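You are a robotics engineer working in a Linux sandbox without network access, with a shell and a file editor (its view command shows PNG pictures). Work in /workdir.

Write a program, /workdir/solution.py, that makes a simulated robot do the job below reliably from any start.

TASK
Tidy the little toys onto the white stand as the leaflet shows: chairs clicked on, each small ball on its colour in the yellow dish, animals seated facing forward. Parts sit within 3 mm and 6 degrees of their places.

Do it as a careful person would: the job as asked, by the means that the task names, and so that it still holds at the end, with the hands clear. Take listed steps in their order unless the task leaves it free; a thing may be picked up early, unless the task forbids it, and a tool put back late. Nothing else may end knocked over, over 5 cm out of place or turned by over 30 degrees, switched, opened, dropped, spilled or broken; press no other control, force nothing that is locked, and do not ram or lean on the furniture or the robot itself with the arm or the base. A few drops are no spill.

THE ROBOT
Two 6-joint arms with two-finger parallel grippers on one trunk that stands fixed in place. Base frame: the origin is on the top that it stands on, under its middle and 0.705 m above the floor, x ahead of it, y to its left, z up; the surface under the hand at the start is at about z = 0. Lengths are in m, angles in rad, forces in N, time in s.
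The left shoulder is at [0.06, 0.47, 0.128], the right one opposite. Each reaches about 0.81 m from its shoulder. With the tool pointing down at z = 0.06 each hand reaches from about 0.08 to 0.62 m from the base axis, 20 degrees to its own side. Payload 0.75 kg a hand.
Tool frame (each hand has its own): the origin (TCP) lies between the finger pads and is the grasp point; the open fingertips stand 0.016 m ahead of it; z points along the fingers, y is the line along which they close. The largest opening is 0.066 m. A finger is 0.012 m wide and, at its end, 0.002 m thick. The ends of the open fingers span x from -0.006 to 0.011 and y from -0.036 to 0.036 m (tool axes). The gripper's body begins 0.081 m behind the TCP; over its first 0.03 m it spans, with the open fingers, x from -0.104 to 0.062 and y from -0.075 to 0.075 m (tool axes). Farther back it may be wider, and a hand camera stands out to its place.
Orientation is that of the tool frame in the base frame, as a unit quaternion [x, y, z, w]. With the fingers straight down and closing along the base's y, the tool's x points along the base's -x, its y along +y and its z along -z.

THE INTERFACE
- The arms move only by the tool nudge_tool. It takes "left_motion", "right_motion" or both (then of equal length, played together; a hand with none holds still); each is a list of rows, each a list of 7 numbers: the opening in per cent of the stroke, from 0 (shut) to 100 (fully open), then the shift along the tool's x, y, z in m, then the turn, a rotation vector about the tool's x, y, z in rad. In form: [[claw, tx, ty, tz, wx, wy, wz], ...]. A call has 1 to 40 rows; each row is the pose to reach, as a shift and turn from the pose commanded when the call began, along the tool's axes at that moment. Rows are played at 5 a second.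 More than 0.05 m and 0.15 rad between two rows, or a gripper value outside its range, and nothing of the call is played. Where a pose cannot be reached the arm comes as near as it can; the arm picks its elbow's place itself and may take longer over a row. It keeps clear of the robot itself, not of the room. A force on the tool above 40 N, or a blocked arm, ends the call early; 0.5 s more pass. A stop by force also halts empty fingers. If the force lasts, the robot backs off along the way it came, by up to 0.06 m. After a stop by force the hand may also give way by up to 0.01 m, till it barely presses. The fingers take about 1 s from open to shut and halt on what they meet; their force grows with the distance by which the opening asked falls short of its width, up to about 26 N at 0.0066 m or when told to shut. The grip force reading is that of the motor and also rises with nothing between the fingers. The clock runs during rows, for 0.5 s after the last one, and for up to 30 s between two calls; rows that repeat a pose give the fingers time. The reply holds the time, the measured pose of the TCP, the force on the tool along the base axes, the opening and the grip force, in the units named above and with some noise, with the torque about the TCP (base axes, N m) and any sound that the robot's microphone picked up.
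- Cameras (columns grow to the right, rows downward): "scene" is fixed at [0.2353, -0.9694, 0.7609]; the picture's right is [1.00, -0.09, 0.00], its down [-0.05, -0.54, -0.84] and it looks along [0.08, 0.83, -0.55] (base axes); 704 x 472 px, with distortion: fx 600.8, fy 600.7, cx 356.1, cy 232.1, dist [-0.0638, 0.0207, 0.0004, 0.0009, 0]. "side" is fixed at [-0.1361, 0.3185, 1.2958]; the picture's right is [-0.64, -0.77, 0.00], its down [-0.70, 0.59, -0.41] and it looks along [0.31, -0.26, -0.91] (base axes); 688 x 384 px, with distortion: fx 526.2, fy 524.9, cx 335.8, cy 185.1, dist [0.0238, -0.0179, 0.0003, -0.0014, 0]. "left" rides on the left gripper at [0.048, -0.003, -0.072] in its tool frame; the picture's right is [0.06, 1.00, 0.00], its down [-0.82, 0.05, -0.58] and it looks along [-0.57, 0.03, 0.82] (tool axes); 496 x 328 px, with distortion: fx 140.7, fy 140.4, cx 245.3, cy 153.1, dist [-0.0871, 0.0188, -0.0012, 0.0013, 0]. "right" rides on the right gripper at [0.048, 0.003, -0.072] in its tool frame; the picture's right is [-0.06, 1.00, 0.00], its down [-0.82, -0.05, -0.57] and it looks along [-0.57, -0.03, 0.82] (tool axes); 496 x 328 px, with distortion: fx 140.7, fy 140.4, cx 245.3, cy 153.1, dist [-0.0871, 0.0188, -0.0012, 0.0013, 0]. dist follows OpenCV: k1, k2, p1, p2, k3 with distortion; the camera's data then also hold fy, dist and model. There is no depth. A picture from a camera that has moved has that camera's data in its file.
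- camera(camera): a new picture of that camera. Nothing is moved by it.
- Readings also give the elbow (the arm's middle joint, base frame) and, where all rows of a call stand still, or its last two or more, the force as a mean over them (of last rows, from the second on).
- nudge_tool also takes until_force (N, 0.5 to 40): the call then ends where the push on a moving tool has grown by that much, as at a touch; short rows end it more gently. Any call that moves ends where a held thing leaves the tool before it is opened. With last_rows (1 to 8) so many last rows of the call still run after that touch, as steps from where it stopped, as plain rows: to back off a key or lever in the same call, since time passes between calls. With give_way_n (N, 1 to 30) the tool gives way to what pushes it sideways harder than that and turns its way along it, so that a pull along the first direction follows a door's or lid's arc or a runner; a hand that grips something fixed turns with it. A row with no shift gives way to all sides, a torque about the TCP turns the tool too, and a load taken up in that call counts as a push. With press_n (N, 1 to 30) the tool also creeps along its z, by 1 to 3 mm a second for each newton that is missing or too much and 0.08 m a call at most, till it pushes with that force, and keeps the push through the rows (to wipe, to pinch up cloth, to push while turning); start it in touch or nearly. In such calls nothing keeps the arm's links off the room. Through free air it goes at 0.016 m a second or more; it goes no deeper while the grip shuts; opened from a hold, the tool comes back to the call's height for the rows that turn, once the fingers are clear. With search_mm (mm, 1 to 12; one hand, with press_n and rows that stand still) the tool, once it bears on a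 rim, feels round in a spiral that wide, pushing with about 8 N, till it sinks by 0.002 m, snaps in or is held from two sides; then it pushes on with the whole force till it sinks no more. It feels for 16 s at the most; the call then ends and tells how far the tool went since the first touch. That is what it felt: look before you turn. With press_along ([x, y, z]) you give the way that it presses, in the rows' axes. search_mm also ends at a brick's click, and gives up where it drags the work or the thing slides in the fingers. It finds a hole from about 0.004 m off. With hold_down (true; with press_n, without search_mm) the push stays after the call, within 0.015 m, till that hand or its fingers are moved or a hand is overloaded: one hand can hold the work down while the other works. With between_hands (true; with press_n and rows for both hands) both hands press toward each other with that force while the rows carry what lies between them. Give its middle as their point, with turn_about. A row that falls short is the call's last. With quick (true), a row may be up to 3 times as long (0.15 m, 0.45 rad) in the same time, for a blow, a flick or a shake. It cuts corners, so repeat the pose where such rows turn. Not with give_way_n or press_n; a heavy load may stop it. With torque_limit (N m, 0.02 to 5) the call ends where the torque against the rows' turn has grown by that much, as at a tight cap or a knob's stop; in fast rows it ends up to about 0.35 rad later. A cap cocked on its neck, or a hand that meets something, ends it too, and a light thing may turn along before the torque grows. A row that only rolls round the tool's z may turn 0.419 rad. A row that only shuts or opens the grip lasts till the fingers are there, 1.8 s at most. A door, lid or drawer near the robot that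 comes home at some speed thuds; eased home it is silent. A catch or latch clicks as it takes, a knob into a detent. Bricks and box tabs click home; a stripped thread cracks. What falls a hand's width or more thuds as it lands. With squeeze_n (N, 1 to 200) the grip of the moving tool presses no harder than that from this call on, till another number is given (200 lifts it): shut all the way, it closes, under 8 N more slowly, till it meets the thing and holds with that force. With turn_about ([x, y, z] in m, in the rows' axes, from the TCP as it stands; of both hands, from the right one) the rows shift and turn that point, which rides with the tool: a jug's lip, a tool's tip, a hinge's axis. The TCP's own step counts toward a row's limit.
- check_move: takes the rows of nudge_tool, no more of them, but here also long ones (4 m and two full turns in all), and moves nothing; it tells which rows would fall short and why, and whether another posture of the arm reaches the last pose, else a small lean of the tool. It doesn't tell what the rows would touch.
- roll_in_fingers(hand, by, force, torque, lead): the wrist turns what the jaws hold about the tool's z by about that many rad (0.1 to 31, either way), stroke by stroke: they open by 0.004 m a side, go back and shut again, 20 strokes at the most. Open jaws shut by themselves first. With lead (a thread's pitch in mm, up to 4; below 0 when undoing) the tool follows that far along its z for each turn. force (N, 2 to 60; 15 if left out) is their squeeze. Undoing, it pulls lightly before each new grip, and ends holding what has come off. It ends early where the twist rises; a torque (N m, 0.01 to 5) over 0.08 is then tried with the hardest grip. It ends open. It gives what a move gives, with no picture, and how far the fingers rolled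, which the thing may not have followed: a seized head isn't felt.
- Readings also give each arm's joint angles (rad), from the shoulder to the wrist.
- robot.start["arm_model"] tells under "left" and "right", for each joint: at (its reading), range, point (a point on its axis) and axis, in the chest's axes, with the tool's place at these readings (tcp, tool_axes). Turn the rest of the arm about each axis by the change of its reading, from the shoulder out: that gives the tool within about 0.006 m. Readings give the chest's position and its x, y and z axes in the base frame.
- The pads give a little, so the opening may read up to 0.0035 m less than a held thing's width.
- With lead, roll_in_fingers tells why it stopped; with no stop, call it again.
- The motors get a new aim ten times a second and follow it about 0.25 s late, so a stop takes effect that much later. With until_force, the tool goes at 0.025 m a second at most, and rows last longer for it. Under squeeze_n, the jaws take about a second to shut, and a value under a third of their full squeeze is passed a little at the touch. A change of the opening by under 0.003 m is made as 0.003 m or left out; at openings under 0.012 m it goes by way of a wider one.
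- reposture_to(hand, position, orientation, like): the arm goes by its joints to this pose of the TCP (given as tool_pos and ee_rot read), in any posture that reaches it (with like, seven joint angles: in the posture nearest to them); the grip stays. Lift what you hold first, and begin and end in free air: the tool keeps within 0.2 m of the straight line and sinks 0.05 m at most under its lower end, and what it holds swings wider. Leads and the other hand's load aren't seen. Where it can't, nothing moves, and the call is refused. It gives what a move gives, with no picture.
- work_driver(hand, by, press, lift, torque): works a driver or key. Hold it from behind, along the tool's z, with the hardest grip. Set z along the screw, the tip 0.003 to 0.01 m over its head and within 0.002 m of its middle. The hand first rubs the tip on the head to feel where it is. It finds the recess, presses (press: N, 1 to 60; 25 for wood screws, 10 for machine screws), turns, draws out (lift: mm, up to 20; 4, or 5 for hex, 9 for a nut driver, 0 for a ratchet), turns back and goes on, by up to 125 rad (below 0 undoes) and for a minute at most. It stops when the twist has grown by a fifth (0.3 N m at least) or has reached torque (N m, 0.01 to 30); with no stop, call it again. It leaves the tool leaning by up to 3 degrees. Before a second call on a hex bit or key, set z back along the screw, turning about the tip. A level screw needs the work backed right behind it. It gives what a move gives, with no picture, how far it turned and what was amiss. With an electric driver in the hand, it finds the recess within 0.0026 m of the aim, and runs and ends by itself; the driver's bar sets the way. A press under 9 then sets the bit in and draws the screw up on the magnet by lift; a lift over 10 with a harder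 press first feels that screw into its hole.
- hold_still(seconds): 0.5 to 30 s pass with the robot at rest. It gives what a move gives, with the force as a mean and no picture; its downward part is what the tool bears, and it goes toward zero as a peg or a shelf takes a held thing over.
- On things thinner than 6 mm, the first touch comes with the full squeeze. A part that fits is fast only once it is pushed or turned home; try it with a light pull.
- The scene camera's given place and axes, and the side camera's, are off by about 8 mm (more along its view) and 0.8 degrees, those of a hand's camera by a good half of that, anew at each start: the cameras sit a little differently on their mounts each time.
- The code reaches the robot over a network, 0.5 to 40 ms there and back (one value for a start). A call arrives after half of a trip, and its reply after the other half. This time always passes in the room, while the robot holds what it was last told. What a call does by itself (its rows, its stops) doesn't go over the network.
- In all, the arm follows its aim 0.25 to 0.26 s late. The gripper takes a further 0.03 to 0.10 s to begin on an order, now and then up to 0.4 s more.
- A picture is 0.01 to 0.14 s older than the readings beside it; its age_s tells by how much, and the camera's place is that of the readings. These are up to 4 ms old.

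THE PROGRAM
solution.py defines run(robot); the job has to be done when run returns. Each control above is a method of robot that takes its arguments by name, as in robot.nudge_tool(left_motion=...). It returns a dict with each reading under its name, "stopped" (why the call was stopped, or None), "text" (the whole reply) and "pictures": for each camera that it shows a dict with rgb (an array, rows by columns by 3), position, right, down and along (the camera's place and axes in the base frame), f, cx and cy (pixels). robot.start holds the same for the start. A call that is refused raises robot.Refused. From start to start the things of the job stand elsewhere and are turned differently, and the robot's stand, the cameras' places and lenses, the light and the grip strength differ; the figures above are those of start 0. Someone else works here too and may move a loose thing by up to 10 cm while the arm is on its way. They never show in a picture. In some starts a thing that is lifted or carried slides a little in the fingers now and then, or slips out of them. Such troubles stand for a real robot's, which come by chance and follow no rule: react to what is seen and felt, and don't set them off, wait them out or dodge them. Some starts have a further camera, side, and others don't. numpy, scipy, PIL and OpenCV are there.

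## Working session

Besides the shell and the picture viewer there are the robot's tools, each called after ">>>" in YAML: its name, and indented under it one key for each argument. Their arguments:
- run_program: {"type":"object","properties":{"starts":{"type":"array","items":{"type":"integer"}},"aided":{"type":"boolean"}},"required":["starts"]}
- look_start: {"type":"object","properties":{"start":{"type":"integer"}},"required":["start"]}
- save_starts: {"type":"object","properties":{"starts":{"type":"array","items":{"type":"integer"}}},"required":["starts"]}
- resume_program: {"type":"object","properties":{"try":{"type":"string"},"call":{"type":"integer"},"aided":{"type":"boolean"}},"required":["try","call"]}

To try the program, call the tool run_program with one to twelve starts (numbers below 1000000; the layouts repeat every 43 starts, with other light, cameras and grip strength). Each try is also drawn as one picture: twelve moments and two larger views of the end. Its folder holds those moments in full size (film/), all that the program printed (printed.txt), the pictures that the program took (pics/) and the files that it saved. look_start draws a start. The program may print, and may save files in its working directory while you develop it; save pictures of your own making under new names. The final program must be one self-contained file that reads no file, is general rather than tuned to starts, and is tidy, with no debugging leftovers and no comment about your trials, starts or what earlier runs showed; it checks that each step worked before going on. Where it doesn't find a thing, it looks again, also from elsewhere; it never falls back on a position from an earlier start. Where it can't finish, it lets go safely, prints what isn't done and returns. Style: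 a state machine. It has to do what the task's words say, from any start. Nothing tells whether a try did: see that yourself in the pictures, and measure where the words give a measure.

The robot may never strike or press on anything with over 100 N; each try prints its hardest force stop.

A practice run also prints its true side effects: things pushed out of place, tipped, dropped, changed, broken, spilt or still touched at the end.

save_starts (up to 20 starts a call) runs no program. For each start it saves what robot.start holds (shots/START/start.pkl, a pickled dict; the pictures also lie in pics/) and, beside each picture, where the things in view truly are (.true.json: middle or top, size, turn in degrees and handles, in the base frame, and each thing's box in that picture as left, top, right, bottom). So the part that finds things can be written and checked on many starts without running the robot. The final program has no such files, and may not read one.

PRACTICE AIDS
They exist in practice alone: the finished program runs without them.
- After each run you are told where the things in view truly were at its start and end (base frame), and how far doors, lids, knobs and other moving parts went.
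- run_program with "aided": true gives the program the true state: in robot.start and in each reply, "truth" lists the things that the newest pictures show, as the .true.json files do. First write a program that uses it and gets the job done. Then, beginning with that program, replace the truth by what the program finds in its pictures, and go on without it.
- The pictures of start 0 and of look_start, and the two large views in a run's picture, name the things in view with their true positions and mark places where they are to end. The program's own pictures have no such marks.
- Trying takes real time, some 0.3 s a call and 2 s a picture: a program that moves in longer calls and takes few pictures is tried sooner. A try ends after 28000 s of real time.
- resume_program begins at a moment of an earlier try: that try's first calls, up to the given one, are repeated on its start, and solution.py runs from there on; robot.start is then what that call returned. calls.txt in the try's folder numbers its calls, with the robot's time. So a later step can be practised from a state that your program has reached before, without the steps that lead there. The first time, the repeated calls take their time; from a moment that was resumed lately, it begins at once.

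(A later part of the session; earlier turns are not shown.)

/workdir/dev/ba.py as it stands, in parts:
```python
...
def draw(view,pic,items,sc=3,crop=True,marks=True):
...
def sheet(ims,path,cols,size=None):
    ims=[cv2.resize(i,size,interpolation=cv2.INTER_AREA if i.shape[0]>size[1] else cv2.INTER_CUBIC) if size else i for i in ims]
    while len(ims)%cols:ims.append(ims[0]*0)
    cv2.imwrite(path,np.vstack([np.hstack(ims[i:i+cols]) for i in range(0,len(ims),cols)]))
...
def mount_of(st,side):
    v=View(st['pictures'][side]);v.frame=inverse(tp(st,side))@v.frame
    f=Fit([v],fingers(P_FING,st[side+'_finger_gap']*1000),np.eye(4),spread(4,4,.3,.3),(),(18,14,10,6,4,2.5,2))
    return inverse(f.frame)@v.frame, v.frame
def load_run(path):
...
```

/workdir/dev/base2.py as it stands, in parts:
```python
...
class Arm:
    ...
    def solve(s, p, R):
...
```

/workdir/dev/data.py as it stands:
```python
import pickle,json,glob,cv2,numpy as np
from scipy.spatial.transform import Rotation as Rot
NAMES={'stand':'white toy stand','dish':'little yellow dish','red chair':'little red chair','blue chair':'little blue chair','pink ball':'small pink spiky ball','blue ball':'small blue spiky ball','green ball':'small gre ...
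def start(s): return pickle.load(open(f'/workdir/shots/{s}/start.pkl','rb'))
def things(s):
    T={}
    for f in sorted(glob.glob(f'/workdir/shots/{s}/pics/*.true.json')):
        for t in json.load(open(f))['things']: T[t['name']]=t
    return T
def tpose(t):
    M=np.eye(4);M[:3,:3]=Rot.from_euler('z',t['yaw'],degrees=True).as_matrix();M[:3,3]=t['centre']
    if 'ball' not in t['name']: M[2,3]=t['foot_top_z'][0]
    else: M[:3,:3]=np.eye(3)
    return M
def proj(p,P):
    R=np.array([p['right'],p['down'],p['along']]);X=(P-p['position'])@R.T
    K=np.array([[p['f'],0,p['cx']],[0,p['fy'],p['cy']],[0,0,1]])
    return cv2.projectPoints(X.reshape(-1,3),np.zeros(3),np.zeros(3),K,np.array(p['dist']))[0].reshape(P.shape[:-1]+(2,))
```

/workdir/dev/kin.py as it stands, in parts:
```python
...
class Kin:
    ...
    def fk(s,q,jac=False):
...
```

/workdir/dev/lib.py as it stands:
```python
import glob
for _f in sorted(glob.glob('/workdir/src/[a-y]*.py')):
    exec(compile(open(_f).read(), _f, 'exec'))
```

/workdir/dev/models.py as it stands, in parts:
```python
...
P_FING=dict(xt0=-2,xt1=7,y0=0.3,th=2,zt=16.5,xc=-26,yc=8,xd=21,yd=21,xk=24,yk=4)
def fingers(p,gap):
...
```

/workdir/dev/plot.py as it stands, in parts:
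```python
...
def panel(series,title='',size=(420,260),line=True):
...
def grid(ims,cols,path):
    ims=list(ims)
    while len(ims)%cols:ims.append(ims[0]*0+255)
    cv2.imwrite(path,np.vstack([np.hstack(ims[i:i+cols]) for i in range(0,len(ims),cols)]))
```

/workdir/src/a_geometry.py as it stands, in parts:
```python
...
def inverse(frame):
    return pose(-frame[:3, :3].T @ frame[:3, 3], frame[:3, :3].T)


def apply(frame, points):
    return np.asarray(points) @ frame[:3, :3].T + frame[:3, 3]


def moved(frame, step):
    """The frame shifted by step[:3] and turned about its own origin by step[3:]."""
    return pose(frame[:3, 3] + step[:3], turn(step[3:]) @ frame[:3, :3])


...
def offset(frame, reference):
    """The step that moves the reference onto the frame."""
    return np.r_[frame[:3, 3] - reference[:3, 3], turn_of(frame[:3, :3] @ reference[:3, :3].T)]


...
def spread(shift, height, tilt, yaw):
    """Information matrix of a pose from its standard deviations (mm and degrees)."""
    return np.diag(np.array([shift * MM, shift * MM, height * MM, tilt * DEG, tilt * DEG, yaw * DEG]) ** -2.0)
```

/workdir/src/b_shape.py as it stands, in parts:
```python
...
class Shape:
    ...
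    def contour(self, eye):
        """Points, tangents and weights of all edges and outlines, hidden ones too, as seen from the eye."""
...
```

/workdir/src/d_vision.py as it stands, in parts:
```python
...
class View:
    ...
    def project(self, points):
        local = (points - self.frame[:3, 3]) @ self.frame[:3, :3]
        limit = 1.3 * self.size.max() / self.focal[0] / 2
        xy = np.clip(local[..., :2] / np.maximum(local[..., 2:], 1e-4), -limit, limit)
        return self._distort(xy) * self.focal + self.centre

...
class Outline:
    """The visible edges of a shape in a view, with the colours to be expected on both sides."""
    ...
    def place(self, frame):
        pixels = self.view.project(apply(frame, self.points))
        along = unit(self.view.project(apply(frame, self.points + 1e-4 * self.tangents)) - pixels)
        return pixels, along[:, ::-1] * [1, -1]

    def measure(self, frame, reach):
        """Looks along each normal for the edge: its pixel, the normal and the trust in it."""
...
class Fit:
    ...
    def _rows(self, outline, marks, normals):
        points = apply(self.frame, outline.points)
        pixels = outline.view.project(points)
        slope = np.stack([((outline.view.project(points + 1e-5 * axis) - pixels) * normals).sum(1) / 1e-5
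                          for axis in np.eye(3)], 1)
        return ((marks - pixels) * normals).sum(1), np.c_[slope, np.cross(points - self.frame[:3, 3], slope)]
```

View /workdir/v/a.png

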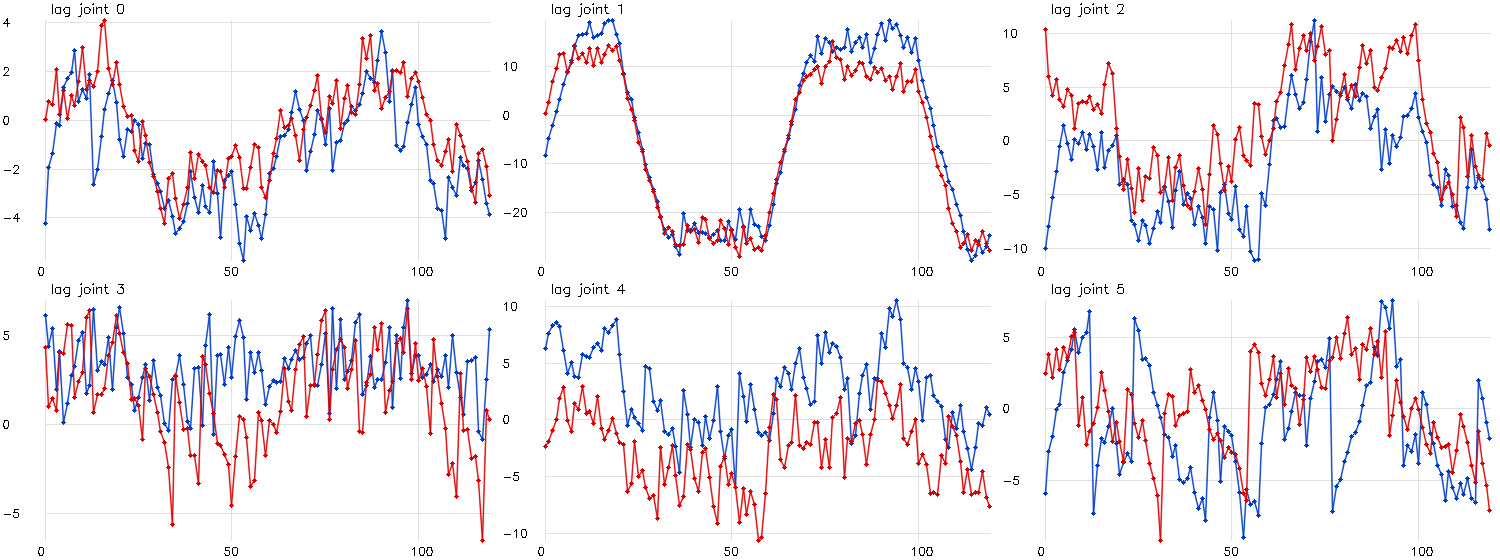

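```bash
cd /workdir; cat > t.py <<'EOF'
import sys;sys.path.insert(0,'dev')
from plot import *
import pickle
np.set_printoptions(precision=1,suppress=True,linewidth=200)
L=[pickle.load(open(f'runs/007_start{s}/log.pkl','rb'))['log'] for s in(0,8)]
ims=[]
for j in range(6):
    S=[]
    for l in L[:1]:
      for n in (2,4,7):
        E=[(l[i-1],l[i],l[i+1]) for i,e in enumerate(l) if e['what']=='rand' and e['n']==n]
        S.append((np.array([(b['qc'][j]-a['q'][j])*1e3 for a,b,c in E]),np.array([(b['qc'][j]-c['q'][j])*1e3 for a,b,c in E])))
    ims.append(panel(S,'end lag vs cmd-q0, joint %d'%j,(500,280),False))
grid(ims,3,'v/a.png')
l=L[0]
E=[(l[i-1],l[i],l[i+1]) for i,e in enumerate(l) if e['what']=='rand']
d=np.array([(c['q']-b['q'])*1e3 for a,b,c in E]);print('creep q',d.std(0))
d=np.array([np.array(c['r']['left_tool_pos'])-b['r']['left_tool_pos'] for a,b,c in E])*1e3;print('creep p',d.std(0),abs(d).max(0))
for e in [e for e in l if e['what']=='stair'][20:62]+[e for e in l if e['what']=='still']:
    print(e['what'],np.array(e['r']['left_joint angles'])[[0,1,3,4,5,6]]*1e3,e['q']*1e3,np.array(e['r']['left_tool_pos'])*1e3)
EOF
python t.py
```

```text
creep q [0.5 1.3 1.3 1.6 1.3 1.4]
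creep p [0.3 0.3 0.5] [1.2 1.1 1.6]
stair [ 983.  267. 1412.   14. 1566.  995.] [ 983.7  265.4 1414.9   13.2 1563.2  996.2] [287.3 123.8 170.3]
stair [ 983.  269. 1412.   14. 1566.  995.] [ 983.7  268.6 1412.4   13.6 1565.2  994.2] [287.4 123.5 169.7]
stair [ 981.  269. 1412.   16. 1566.  991.] [ 981.9  269.5 1410.8   15.1 1567.   992.3] [287.8 123.7 169.8]
stair [ 981.  269. 1410.   14. 1566.  991.] [ 981.2  268.  1412.2   14.5 1564.4  991.7] [288.2 123.8 170. ]
stair [ 981.  269. 1410.   14. 1566.  981.] [ 980.1  268.6 1410.6   15.  1563.9  980.5] [288.8 123.6 170.2]
stair [ 981.  269. 1408.   12. 1564.  981.] [ 979.6  268.6 1410.1   13.2 1563.2  980.1] [289.4 123.7 170.3]
stair [ 979.  269. 1407.   12. 1562.  981.] [ 980.3  269.3 1406.2   11.1 1562.6  980.9] [290.1 122.9 171.1]
stair [ 979.  269. 1405.   10. 1555.  979.] [ 978.9  269.3 1404.7    9.3 1555.8  979.7] [291.8 122.  171.4]
stair [ 979.  269. 1405.   10. 1553.  979.] [ 978.3  269.  1404.3   10.4 1554.8  979. ] [292.  121.8 171.6]
stair [ 979.  269. 1401.    7. 1557.  979.] [ 978.8  268.5 1400.9    7.1 1556.5  979.7] [292.6 121.7 172.8]
stair [ 979.  269. 1398.    7. 1557.  979.] [ 978.5  268.  1397.4    7.7 1556.1  979.4] [293.1 121.  174. ]
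stair [ 979.  269. 1396.    7. 1553.  979.] [ 978.1  268.3 1396.4    7.1 1554.   979. ] [293.7 120.6 174.1]
stair [ 979.  267. 1391.    7. 1555.  979.] [ 978.1  267.7 1391.     7.7 1555.5  979. ] [294.1 119.8 175.9]
stair [ 977.  267. 1389.    7. 1555.  977.] [ 977.1  266.5 1390.4    7.1 1554.6  978. ] [294.7 119.9 176.6]
stair [ 977.  264. 1389.    3. 1553.  977.] [ 977.   262.7 1390.9    3.2 1552.8  978.1] [295.4 120.3 178. ]
stair [ 977.  264. 1384.    2. 1553.  977.] [ 977.   262.2 1385.4    2.1 1553.2  976.2] [296.2 119.5 179.8]
stair [ 976.  260. 1382.    0. 1553.  977.] [ 976.1  261.  1381.7   -0.1 1554.3  977.4] [297.2 119.5 181.4]
stair [ 976.  250. 1382.    0. 1545.  976.] [ 975.1  249.5 1382.7    0.5 1545.9  976.4] [297.9 119.  185.9]
stair [ 974.  250. 1381.    0. 1546.  976.] [ 973.7  249.9 1379.7    1.6 1546.9  974.9] [298.5 118.8 186.6]
stair [ 972.  246. 1381.    0. 1546.  972.] [ 971.7  247.  1378.2    1.  1548.5  972.9] [299.2 119.5 188.3]
stair [ 972.  243. 1379.   -3. 1545.  972.] [ 972.   242.5 1378.5   -3.4 1544.9  973.5] [300.  119.6 190.1]
stair [ 972.  243. 1375.   -3. 1543.  972.] [ 972.   241.4 1374.9   -4.4 1544.   973.4] [300.7 119.  191.6]
stair [ 970.  239. 1375.   -3. 1543.  972.] [ 970.1  238.4 1373.9   -2.2 1544.7  971.5] [300.9 119.3 193.2]
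stair [ 970.  236. 1374.   -7. 1541.  972.] [ 970.3  235.5 1374.4   -7.7 1541.   971.9] [302.  119.5 194.3]
stair [ 970.  234. 1370.  -10. 1541.  965.] [ 969.9  233.5 1368.9  -10.4 1541.8  963.5] [303.1 119.2 196.8]
stair [ 969.  229. 1368.   -7. 1538.  963.] [ 967.1  229.7 1367.2   -4.7 1539.   960.5] [303.5 118.7 198.9]
stair [ 969.  227. 1368.  -10. 1536.  963.] [ 967.7  225.9 1369.   -10.2 1534.8  961.3] [304.3 119.  200. ]
stair [ 967.  225. 1361.  -10. 1538.  963.] [ 968.8  225.1 1361.6  -11.2 1537.5  964.3] [304.6 118.1 202.6]
stair [ 965.  222. 1360.  -10. 1538.  960.] [ 965.7  222.1 1358.9  -10.5 1538.7  959.2] [305.6 118.7 204.7]
stair [ 965.  216. 1360.  -14. 1536.  958.] [ 964.9  215.1 1359.6  -13.6 1535.5  958.4] [306.4 119.3 207.5]
stair [ 965.  215. 1356.  -14. 1536.  958.] [ 964.   213.8 1358.1  -12.9 1533.8  957.5] [306.9 119.  208.5]
stair [ 965.  213. 1354.  -17. 1536.  958.] [ 964.6  212.8 1353.1  -16.2 1537.6  958.1] [307.3 119.1 210.5]
stair [ 965.  204. 1354.  -17. 1527.  958.] [ 965.5  203.7 1355.1  -18.1 1526.4  959.1] [307.9 118.2 213.9]
stair [ 965.  204. 1354.  -17. 1527.  958.] [ 965.5  204.2 1353.7  -18.2 1527.3  961. ] [308.  118.1 214.1]
stair [ 963.  204. 1349.  -17. 1527.  956.] [ 963.   204.6 1348.9  -15.7 1528.3  956.5] [308.9 117.8 215.4]
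stair [ 963.  195. 1349.  -19. 1525.  956.] [ 962.9  194.5 1351.1  -19.3 1523.8  956.3] [309.3 118.6 219.1]
stair [ 962.  195. 1349.  -19. 1525.  955.] [ 961.5  194.7 1349.9  -19.2 1524.8  954.9] [309.8 118.9 219.4]
stair [ 962.  192. 1347.  -21. 1525.  955.] [ 961.3  192.  1347.8  -21.3 1525.6  954.7] [310.2 119.2 221.2]
stair [ 962.  192. 1339.  -21. 1525.  948.] [ 961.1  191.1 1339.7  -21.3 1524.7  948.4] [311.2 117.9 224.2]
stair [ 960.  190. 1337.  -21. 1525.  944.] [ 959.4  189.  1338.8  -20.4 1523.2  944.7] [311.8 118.  225.4]
stair [ 958.  190. 1337.  -21. 1525.  944.] [ 958.5  188.9 1337.   -20.4 1525.1  945.7] [312.1 118.3 226. ]
stair [ 958.  187. 1337.  -19. 1522.  944.] [ 959.   187.7 1334.9  -19.7 1524.   946.2] [312.1 117.7 227.2]
still [ 962.  220. 1354.   16. 1525.  962.] [ 962.6  220.2 1353.7   14.8 1526.9  963.6] [304.4 113.9 207.2]
still [ 962.  218. 1354.   16. 1525.  963.] [ 962.   217.4 1353.4   15.5 1525.6  962.9] [304.6 113.9 208.5]
still [ 962.  216. 1353.   16. 1525.  963.] [ 961.7  215.5 1353.1   15.  1524.9  962.6] [304.8 114.  209.4]
still [ 962.  215. 1353.   16. 1524.  963.] [ 961.5  214.  1352.4   14.5 1524.4  964.5] [305.  114.  210.3]
```

View /workdir/v/a.png

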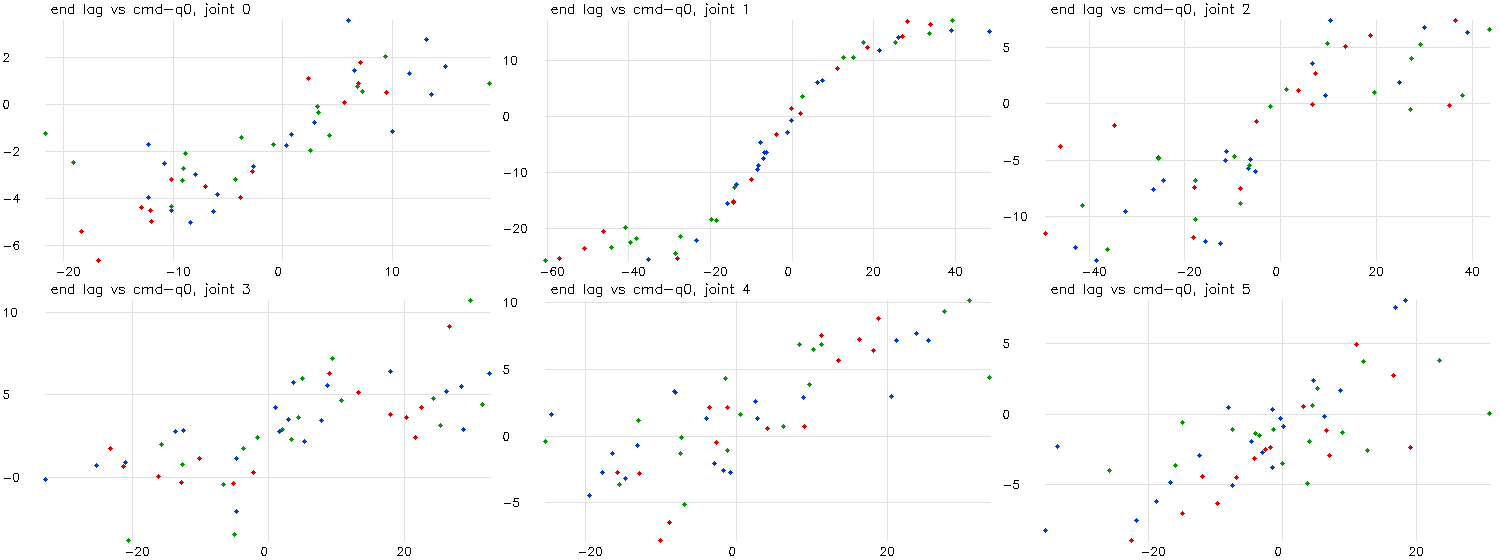

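```bash
cd /workdir; cat > t.py <<'EOF'
import sys;sys.path.insert(0,'dev')
from plot import *
from kin import *
import pickle
np.set_printoptions(precision=2,suppress=True,linewidth=200)
D=pickle.load(open(f'runs/007_start0/log.pkl','rb'));l=D['log'];K=Kin(D['start'],'left')
E=[e for e in l if e['what'] in('stair','hold')]
tau=np.array([K.fk(e['q'],True)[2].T@np.r_[e['r']['left_ft_force'],e['r']['left_moment']] for e in E]);lag=np.array([e['qc']-e['q'] for e in E])*1e3
F=np.array([np.r_[e['r']['left_ft_force'],e['r']['left_moment']] for e in E])
grid([panel([(lag[:,j],tau[:,j])],'tau vs lag %d'%j,(400,240),False) for j in range(6)],3,'v/a.png')
A=np.c_[lag,np.ones(len(lag))];c=np.linalg.lstsq(A,F,rcond=None)[0];print(c,(A@c-F).std(0))
print(K.fk(E[0]['q'],True)[2])
EOF
python t.py; tail -n 3 runs/007_start0/notes.txt | cut -c1-900
```

```text
[[ 0.12  0.    0.03  0.   -0.   -0.  ]
 [-0.16  0.23  0.02 -0.   -0.    0.  ]
 [ 0.26 -0.4   0.32 -0.01 -0.   -0.  ]
 [ 0.18 -0.19  0.19  0.01  0.01 -0.  ]
 [ 0.29 -0.39  0.19 -0.02 -0.01 -0.  ]
 [ 0.08 -0.11  0.09  0.01  0.   -0.  ]
 [-0.75  0.94 -0.74  0.   -0.    0.01]] [1.4  2.04 1.52 0.12 0.09 0.02]
[[-0.35  0.04 -0.12 -0.17 -0.11 -0.  ]
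 [-0.24 -0.05  0.18 -0.11  0.17  0.  ]
 [-0.   -0.42 -0.3  -0.    0.    0.  ]
 [ 0.    0.83  0.83 -0.56  0.83  0.01]
 [ 0.    0.56  0.56  0.83  0.56 -0.02]
 [-1.    0.    0.    0.05  0.    1.  ]]
chest axes: [[1.0, 0.0, 0.0], [0.0, 1.0, 0.0], [0.0, 0.0, 1.0]]
after 247.2 [249.4 198.4 169.4] [ -3.3 -30.8  -1.4  -1.6  -0.5  -7. ] [ 5.2 -8.1  1.6]
{'stopped': None, 'text': 'left hand would fall short: row 2 (row 2: the arm is stretched; short by 0.305 m and 0.0 rad; no clear posture reaches the last pose from here)', 'left hand would fall short': 'row 2 (row 2: the arm is stretched; short by 0.305 m and 0.0 rad; no clear posture reaches the last pose from here)', 'truth': [{'name': 'white toy stand', 'centre': [0.303, 0.039, 0.022], 'size': [0.16, 0.21, 0.043], 'yaw': -79.0, 'tilt': 0, 'foot_top_z': [0.0, 0.043]}, {'name': 'little yellow dish', 'centre': [0.257, 0.343, 0.017], 'size': [0.134, 0.134, 0.024], 'yaw': -68.0, 'tilt': 0, 'foot_top_z': [0.005, 0.029]}, {'name': 'small pink spiky ball', 'centre': [0.256, -0.121, 0.029], 'size': [0.047, 0.047, 0.047], 'yaw': 145.0, 'tilt': 32, 'foot_top_z': [-0.006, 0.063]}, {'name': 'small blue spiky ball', 'centre': [0.219, -0.224, 0.029], 'size': [0.047, 0.047, 0.047], 'yaw': -90.0, 'ti
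```

View /workdir/v/a.png

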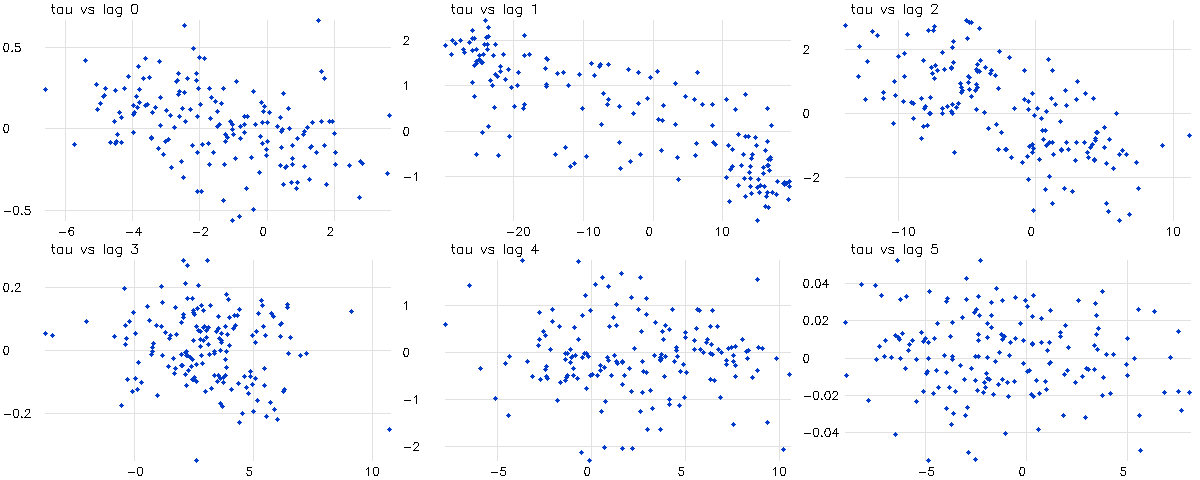

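```bash
cd /workdir; cat > t.py <<'EOF'
import sys;sys.path.insert(0,'/workdir/dev')
from ba import *
O=load_run('runs/007_start0')
ims=[]
for o in [O[k] for k in (0,3,5,7,9,14)]:
    print(o['side'],o['gap'])
    im=draw(o['view'],o['pic'],[o['hand']],3,False)[330:,330:1150];ims.append(im)
sheet(ims,'v/a.png',3,(600,480))
EOF
python t.py
```

```text
left 66.10000000000001
left 36.0
left 16.1
left 0.0
right 66.10000000000001
right 17.1
```

View /workdir/v/a.png

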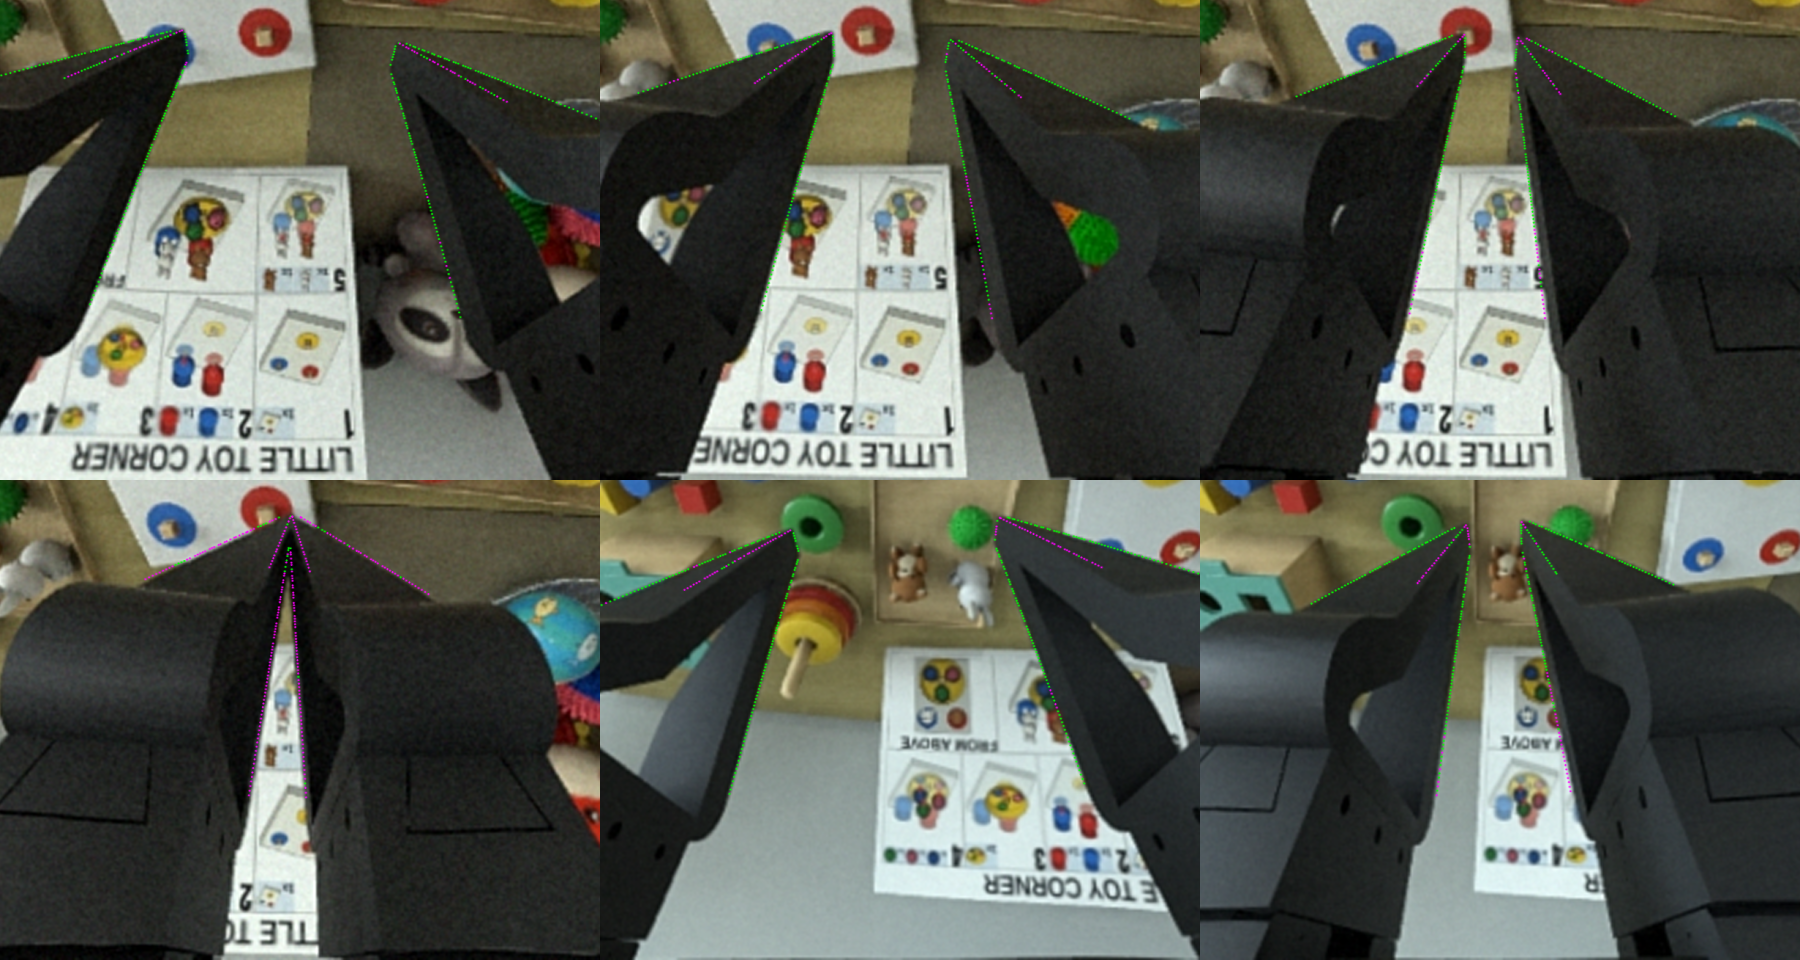

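```bash
cd /workdir; cat > m_fing2.py <<'EOF'
import sys;sys.path.insert(0,'/workdir/dev')
from ba import *
from scipy.optimize import least_squares
np.set_printoptions(precision=2)
O=load_run('runs/007_start0')+load_run('runs/007_start8')
O=[o for o in O if o['gap']>3]
keys=sorted({(o['run'],o['side']) for o in O});M={k:next(o['mount'] for o in O if (o['run'],o['side'])==k) for k in keys}
G={(o['run'],o['side']):mount_of(o['start'],o['side'])[1] for o in O[::8]}
free=['xt0','xt1','y0','th','xc','yc','xd','yd','xk','yk'];p=dict(P_FING);dg=np.zeros(len(O))
for it in range(5):
    n=len(free)+6*len(keys)+len(O);H=np.zeros((n,n));g=np.zeros(n);ss=[]
    for i,o in enumerate(O):
        k=(o['run'],o['side']);v=o['view'];v.frame=np.eye(4);F=inverse(M[k]);gap=o['gap']+dg[i]
        s=fingers(p,gap);ol=Outline(v,s,F);m,nn,t=ol.measure(F,2);f=Fit.__new__(Fit);f.frame=F;miss,Jp=f._rows(ol,m,nn)
        w=ol.weight*t/(1+(miss/.5)**2/2)**2*(ol.colours[0]!=ol.colours[1]);px=ol.place(F)[0];eye=M[k][:3,3]
        col=lambda q:((v.project(apply(F,q.contour(eye)[0][ol.index]))-px)*nn).sum(1)/.05
        Jm=np.zeros((len(px),n));Jm[:,:len(free)]=np.stack([col(fingers({**p,a:p[a]+.05},gap)) for a in free],1)
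        a=len(free)+6*keys.index(k);Jm[:,a:a+6]=Jp;Jm[:,n-len(O)+i]=col(fingers(p,gap+.05))
        H+=(Jm.T*w)@Jm;g+=Jm.T@(w*miss);ss.append(np.sqrt((w*miss**2).sum()/w.sum()))
    for j,a in enumerate(free):H[j,j]+=.3;g[j]+=.3*(P_FING[a]-p[a])
    for j,k in enumerate(keys):
        a=len(free)+6*j;P=spread(4,4,.3,.3);H[a:a+6,a:a+6]+=P;g[a:a+6]-=P@offset(inverse(M[k]),inverse(G[k]))
    for i in range(len(O)):H[n-len(O)+i,n-len(O)+i]+=100;g[n-len(O)+i]-=100*dg[i]
    d=np.linalg.solve(H,g)
    for j,a in enumerate(free):p[a]+=d[j]
    for j,k in enumerate(keys):M[k]=inverse(moved(inverse(M[k]),d[len(free)+6*j:][:6]))
    dg+=d[-len(O):];print(it,np.mean(ss))
print({k:round(float(v),2) for k,v in p.items()});print(dg.reshape(4,-1))
for k in keys:
    print(k,'joint-given',offset(M[k],G[k])/U)
    for o in O:
        if (o['run'],o['side'])==k:
            v=o['view'];v.frame=G[k];f=Fit([v],fingers(p,o['gap']),np.eye(4),spread(4,4,.3,.3),(),(18,14,10,6,4,2.5,2))
            if o['gap']>60 or 30<o['gap']<40:print('    ',o['gap'],offset(inverse(f.frame)@G[k],M[k])/U,'old',offset(o['mount'],M[k])/U)
EOF
python m_fing2.py
```

```text
0 0.23703955700105142
1 0.17709472392188091
2 0.1664946622500706
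3 0.1658865537394694
4 0.1653740653073157
{'xt0': -1.39, 'xt1': 8.62, 'y0': 0.01, 'th': 1.53, 'zt': 16.5, 'xc': -27.64, 'yc': 7.41, 'xd': 19.58, 'yd': 26.25, 'xk': 24.03, 'yk': 3.95}
[[-0.03  0.01  0.08 -0.02 -0.   -0.11  0.02 -0.01]
 [-0.02  0.01  0.08 -0.03  0.03 -0.09  0.01 -0.02]
 [-0.    0.06 -0.02 -0.06  0.01 -0.04 -0.   -0.  ]
 [-0.03  0.02  0.03 -0.01  0.03  0.05  0.1  -0.02]]
('runs/007_start0', 'left') joint-given [-1.15  2.28 -1.11 -0.04 -0.28 -0.41]
     66.10000000000001 [-0.05  0.15 -0.2   0.09  0.11  0.05] old [-0.21  0.23 -0.41  0.11  0.25  0.08]
     36.0 [-0.05  0.19 -0.13  0.02  0.1   0.14] old [-0.21  0.23 -0.41  0.11  0.25  0.08]
     66.10000000000001 [-0.1   0.17 -0.2   0.1   0.13  0.06] old [-0.21  0.23 -0.41  0.11  0.25  0.08]
('runs/007_start0', 'right') joint-given [ 1.78  1.23 -0.83 -0.38 -0.02  0.13]
     66.10000000000001 [0.02 0.21 0.01 0.09 0.   0.06] old [-0.18  0.07 -0.17  0.01  0.15  0.03]
     36.0 [ 0.06  0.31 -0.18  0.19  0.01  0.12] old [-0.18  0.07 -0.17  0.01  0.15  0.03]
     66.10000000000001 [ 0.03  0.22 -0.02  0.09 -0.01  0.07] old [-0.18  0.07 -0.17  0.01  0.15  0.03]
('runs/007_start8', 'left') joint-given [ 5.35 -6.73 -0.52  0.3   0.08 -0.2 ]
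     66.0 [ 0.01 -0.19  0.03 -0.11 -0.04 -0.05] old [-0.18  0.11 -0.22  0.01  0.14  0.02]
     36.1 [ 3.26  0.79 -8.13 -0.34  0.07  0.59] old [-0.18  0.11 -0.22  0.01  0.14  0.02]
     66.0 [ 0.03 -0.2   0.06 -0.11 -0.06 -0.05] old [-0.18  0.11 -0.22  0.01  0.14  0.02]
('runs/007_start8', 'right') joint-given [ 2.   -4.02 -2.68  0.16  0.17  0.  ]
     66.0 [ 0.06 -0.02 -0.09 -0.04 -0.02 -0.  ] old [-0.06 -0.14 -0.27 -0.07  0.08 -0.05]
     36.1 [ 0.15 -0.04 -0.02 -0.02 -0.11  0.  ] old [-0.06 -0.14 -0.27 -0.07  0.08 -0.05]
     66.0 [ 0.06 -0.11 -0.03 -0.05 -0.03 -0.04] old [-0.06 -0.14 -0.27 -0.07  0.08 -0.05]
```

```bash
cd /workdir; sed -i 's/^P_FING.update.*/P_FING.update(xt0=-1.39,xt1=8.62,y0=0.0,th=1.53,xc=-27.64,yc=7.41,xd=19.58,yd=26.25)/' dev/ba.py
sed -i 's/^P_STAND=.*/P_STAND=dict(w=80,l=104.9,h=25,cx=42,cy=66,cr=21.7,dy=-38,dr=29.7,peg=6,pegh=35.7,dp=10,flat=5.9,dph=40.3,wb=80,lb=105,h2=23.5)/' dev/models.py
cat > t.py <<'EOF'
import sys;sys.path.insert(0,'dev')
import data
for s in range(43):
    T=data.things(s);out=[]
    for n in('stand','dish','red chair','blue chair','bear','rabbit','pink ball','blue ball','green ball'):
        t=T.get(data.NAMES[n])
        out.append('%4d,%4d'%(t['centre'][0]*1000,t['centre'][1]*1000)+('' if 'ball' in n else ',%4d'%t['yaw']) if t else '   -   ')
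    print('%2d'%s,' |'.join(out))
EOF
python t.py
```

```text
 0  303,  39, -79 | 257, 343, -68 | 294, 211, -81 | 206, 216,-113 | 405,-203, -75 | 420,-131,  66 | 256,-121 | 219,-224 | 350,-142
 1  363,  85,  86 | 280, 375, -65 | 324, 245, -78 | 236, 245,-110 | 484,-210,-147 | 465,-129,  -4 | 213,-179 | 329, -16 | 350,-142
 2  283,  77, -98 | 280, 375, -65 | 324, 245, -78 | 236, 245,-110 | 460,-204,   4 | 460,-128,-102 | 223, -19 | 258,-210 | 345,-130
 3  345, 122,  89 | 267, 409, -66 | 260, 265, 105 | 166, 176,  -6 | 197, -13,-127 | 493,  23, -86 | 241,-164 | 463,-132 | 306, -87
 4  287,  64,-100 | 289, 373, -70 | 322, 240, -83 | 235, 248,-115 | 415,-176, -54 | 204, -76,-115 | 402,-134 | 206,-195 | 332,-127
 5  325,  75,  87 | 293, 369, -68 | 330, 236, -81 | 242, 241,-113 | 462, -59, -42 | 449,-187,-168 | 288, -70 | 488,  62 | 343,-210
 6  343,  33,-172 | 280, 375, -65 | 190, 138,  90 | 236, 245,-110 | 405,-203, -75 | 483,  74, -89 | 434,-135 | 290,-202 | 350,-142
 7  330,  45, -90 | 291, 363, -63 | 340, 235, -76 | 173, 161,  48 | 451,-155, 155 | 487, -46,  49 | 228,-117 | 220,-221 | 407,-149
 8  378,  67,  87 | 280, 375, -65 | 193, 139,  -8 | 236, 245,-110 | 405,-203, -75 | 210,  -1,  88 | 269,-163 | 472,-210 | 398,-123
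 9  281,  36, -82 | 271, 336, -62 | 322, 202, 172 | 227, 185,  37 | 410,-130, -87 | 471,  88, 145 | 439,-165 | 273,-141 | 360,-195
10  312,  57, -90 | 246, 347, -96 | 329, 227, -72 | 249, 200,  -2 | 289,-137, 179 | 479,   8, -74 | 246,-186 | 290,-202 | 372,-175
11  375,  59, -95 | 280, 375, -65 | 209, 146, 165 | 236, 245,-110 | 405,-203, -75 | 212, -41, 166 | 213,-204 | 450,-129 | 350,-142
12  366,  74, -97 | 272, 374, -69 | 306, 241, -82 | 218, 248,-114 | 405,-203, -75 | 477,-163, 171 | 190,  33 | 212,-120 | 264,-138
13  289,  51, -70 | 291, 371, -70 | 324, 238, -83 | 237, 245,-115 | 433,-145,-153 | 465, 121,  45 | 234,-138 | 451,-210 | 309,-124
14  284,  62, -77 | 280, 375, -65 | 324, 245, -78 | 236, 245,-110 | 361,-222, 113 | 454, -33,-174 | 259,-124 | 444,-202 | 396,-126
15  356, 147,-124 | 280, 475, -65 | 324, 345, -78 | 236, 345,-110 | 417,-117, 118 | 451, -40,-102 | 289, -41 | 222,-120 | 335, -41
16  335,  73,  85 | 280, 375, -65 | 324, 245, -78 | 236, 245,-110 | 405,-203, -75 | 442, -71, -87 | 308,-120 | 246,-203 | 350,-142
17  297,  76, -85 | 280, 375, -65 | 324, 245, -78 | 236, 245,-110 | 495, -61, -83 | 497,  65,-172 | 270,-125 | 454,-167 | 385,-222
18  363,  43, -83 | 267, 369, -64 | 313, 240, -77 | 173, 126,-135 | 405,-203, -75 | 465,-141,-102 |  68,-186 | 182,  39 | 350,-142
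19  347,  49,   5 | 280, 375, -65 | 324, 245, -78 | 202, 137, 153 | 453,-205,-154 | 477, -39,-101 | 251,-185 | 195,   1 | 360,-131
20  357,  46, -65 | 292, 371, -68 | 328, 239, -81 | 232, 222, 158 | 429,-207,  60 | 454,-136,-101 | 208,-217 | 253,-139 | 333,-199
21  359,  30,  93 | 268, 373, -67 | 229, 226, 119 | 166, 130,-180 | 478,-220, -70 | 465,-141,-102 |  68,-185 | 290,-202 | 381,-194
22  312,  28, -87 | 297, 372, -60 | 352, 246, -73 | 265, 238,-105 | 496, -17, -86 | 484,  52, -75 | 230,-142 | 402,-222 | 321,-149
23  351,  86, -89 | 280, 375, -65 | 284, 228,  66 | 168, 125, 144 | 484,-154, -24 | 420, -88,-164 | 187,  36 | 259,-182 | 327,-131
24  297,  73,-100 | 280, 375, -65 | 324, 245, -78 | 236, 245,-110 | 443,-213,-178 | 320, -66,-179 | 275,-138 | 247,-213 | 350,-142
25  343,  48,   5 | 302, 371, -63 | 351, 225,  61 | 168, 129,  27 | 479, -42, -61 | 435,-148, 138 | 494, 130 | 331,-200 | 350,-142
26  287,  50, -89 | 265, 355, -81 | 272, 218, -94 | 187, 241,-126 | 441,-212,  25 | 451,  13,-138 |  77,-208 | 290,-202 | 350,-142
27  318,  64, -87 | 276, 372, -62 | 327, 244, -75 | 239, 240,-107 | 461,-208,  94 | 487,  23,-165 | 406,-127 | 241, -44 | 303,-169
28  304,  54,  -5 | 296, 372, -62 | 341, 222, 134 | 248, 218, -21 | 486,-125,-105 | 458, 123, -91 | 410,-209 | 255,-207 | 318,-124
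29  366,  78,  89 | 292, 370, -66 | 347, 221, -73 | 246, 240,-111 | 448, -78, -95 | 429,-218,  61 | 198,  28 | 268, -65 | 350,-142
30  302,  53, -95 | 245, 351, -71 | 276, 217, -84 | 188, 226,-116 | 458,-211,-169 | 474,  62,  93 |  69,-194 | 290,-202 | 315,-124
31  300,  39,-170 | 289, 366, -69 | 325, 234, -82 | 237, 239,-114 | 455, -75,-170 | 465,-141,-102 | 456, 108 | 258,-158 | 375,-201
32  363,  49,  85 | 261, 348, -60 | 315, 222, -73 | 155, 165, -52 | 472,-217,  73 | 404,-139,  26 | 332,-223 | 257,-221 | 322,-130
33  350,  56,  -3 | 296, 372, -62 | 347, 244, -75 | 259, 240,-107 | 491, -35, 111 | 493, 112,   9 | 200,  47 | 201, -31 | 344,-118
34  359,  44,  86 | 275, 368, -80 | 283, 231, -93 | 198, 254,-125 | 427,-216,  15 | 451,-140,  84 | 204,  18 | 217,-210 | 323,-127
35  291,  74, -82 | 278, 371, -65 | 323, 222, 140 | 234, 241,-110 | 475,  -3,  -1 | 424,-218,  66 | 215,-192 | 429,-168 | 350,-142
36  284,  48, 162 | 280, 375, -65 | 324, 245, -78 | 236, 245,-110 | 417,-125,  81 | 479, 113,   7 | 473,-217 | 487,  39 | 350,-142
37  359,  68, -97 | 287, 368, -61 | 348, 220,  44 | 171, 132, -23 | 405,-185, -76 | 470,-154, -89 | 261,-172 | 269,-105 | 351,-123
38  286,  48,  -7 | 296, 372, -66 | 338, 242, -79 | 250, 243,-111 | 453,   1,  10 | 487,-121, -29 | 230,-142 | 290,-202 | 350,-142
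39  333,  53, -90 | 289, 369, -87 | 348, 250, -73 | 260, 243,-105 | 465,-199, 107 | 483, 114,-105 | 264,-107 | 323,-210 | 348,-133
40  327,  55, -83 | 272, 372, -77 | 293, 212, -61 | 184, 238,-144 | 405,-203, -75 | 448,-132,  -5 | 496, -36 | 236,-210 | 350,-142
41  375,  48, 109 | 280, 375, -65 | 324, 245, -78 | 156, 203, -43 | 357,-222,-141 | 285,-130,  77 | 245,-178 | 290,-202 | 350,-142
42  374,  57,-115 | 280, 375, -65 | 324, 245, -78 | 159, 230, -47 | 405,-203, -75 | 245,-210, 150 | 284,-126 | 198,  75 | 352,-205
```

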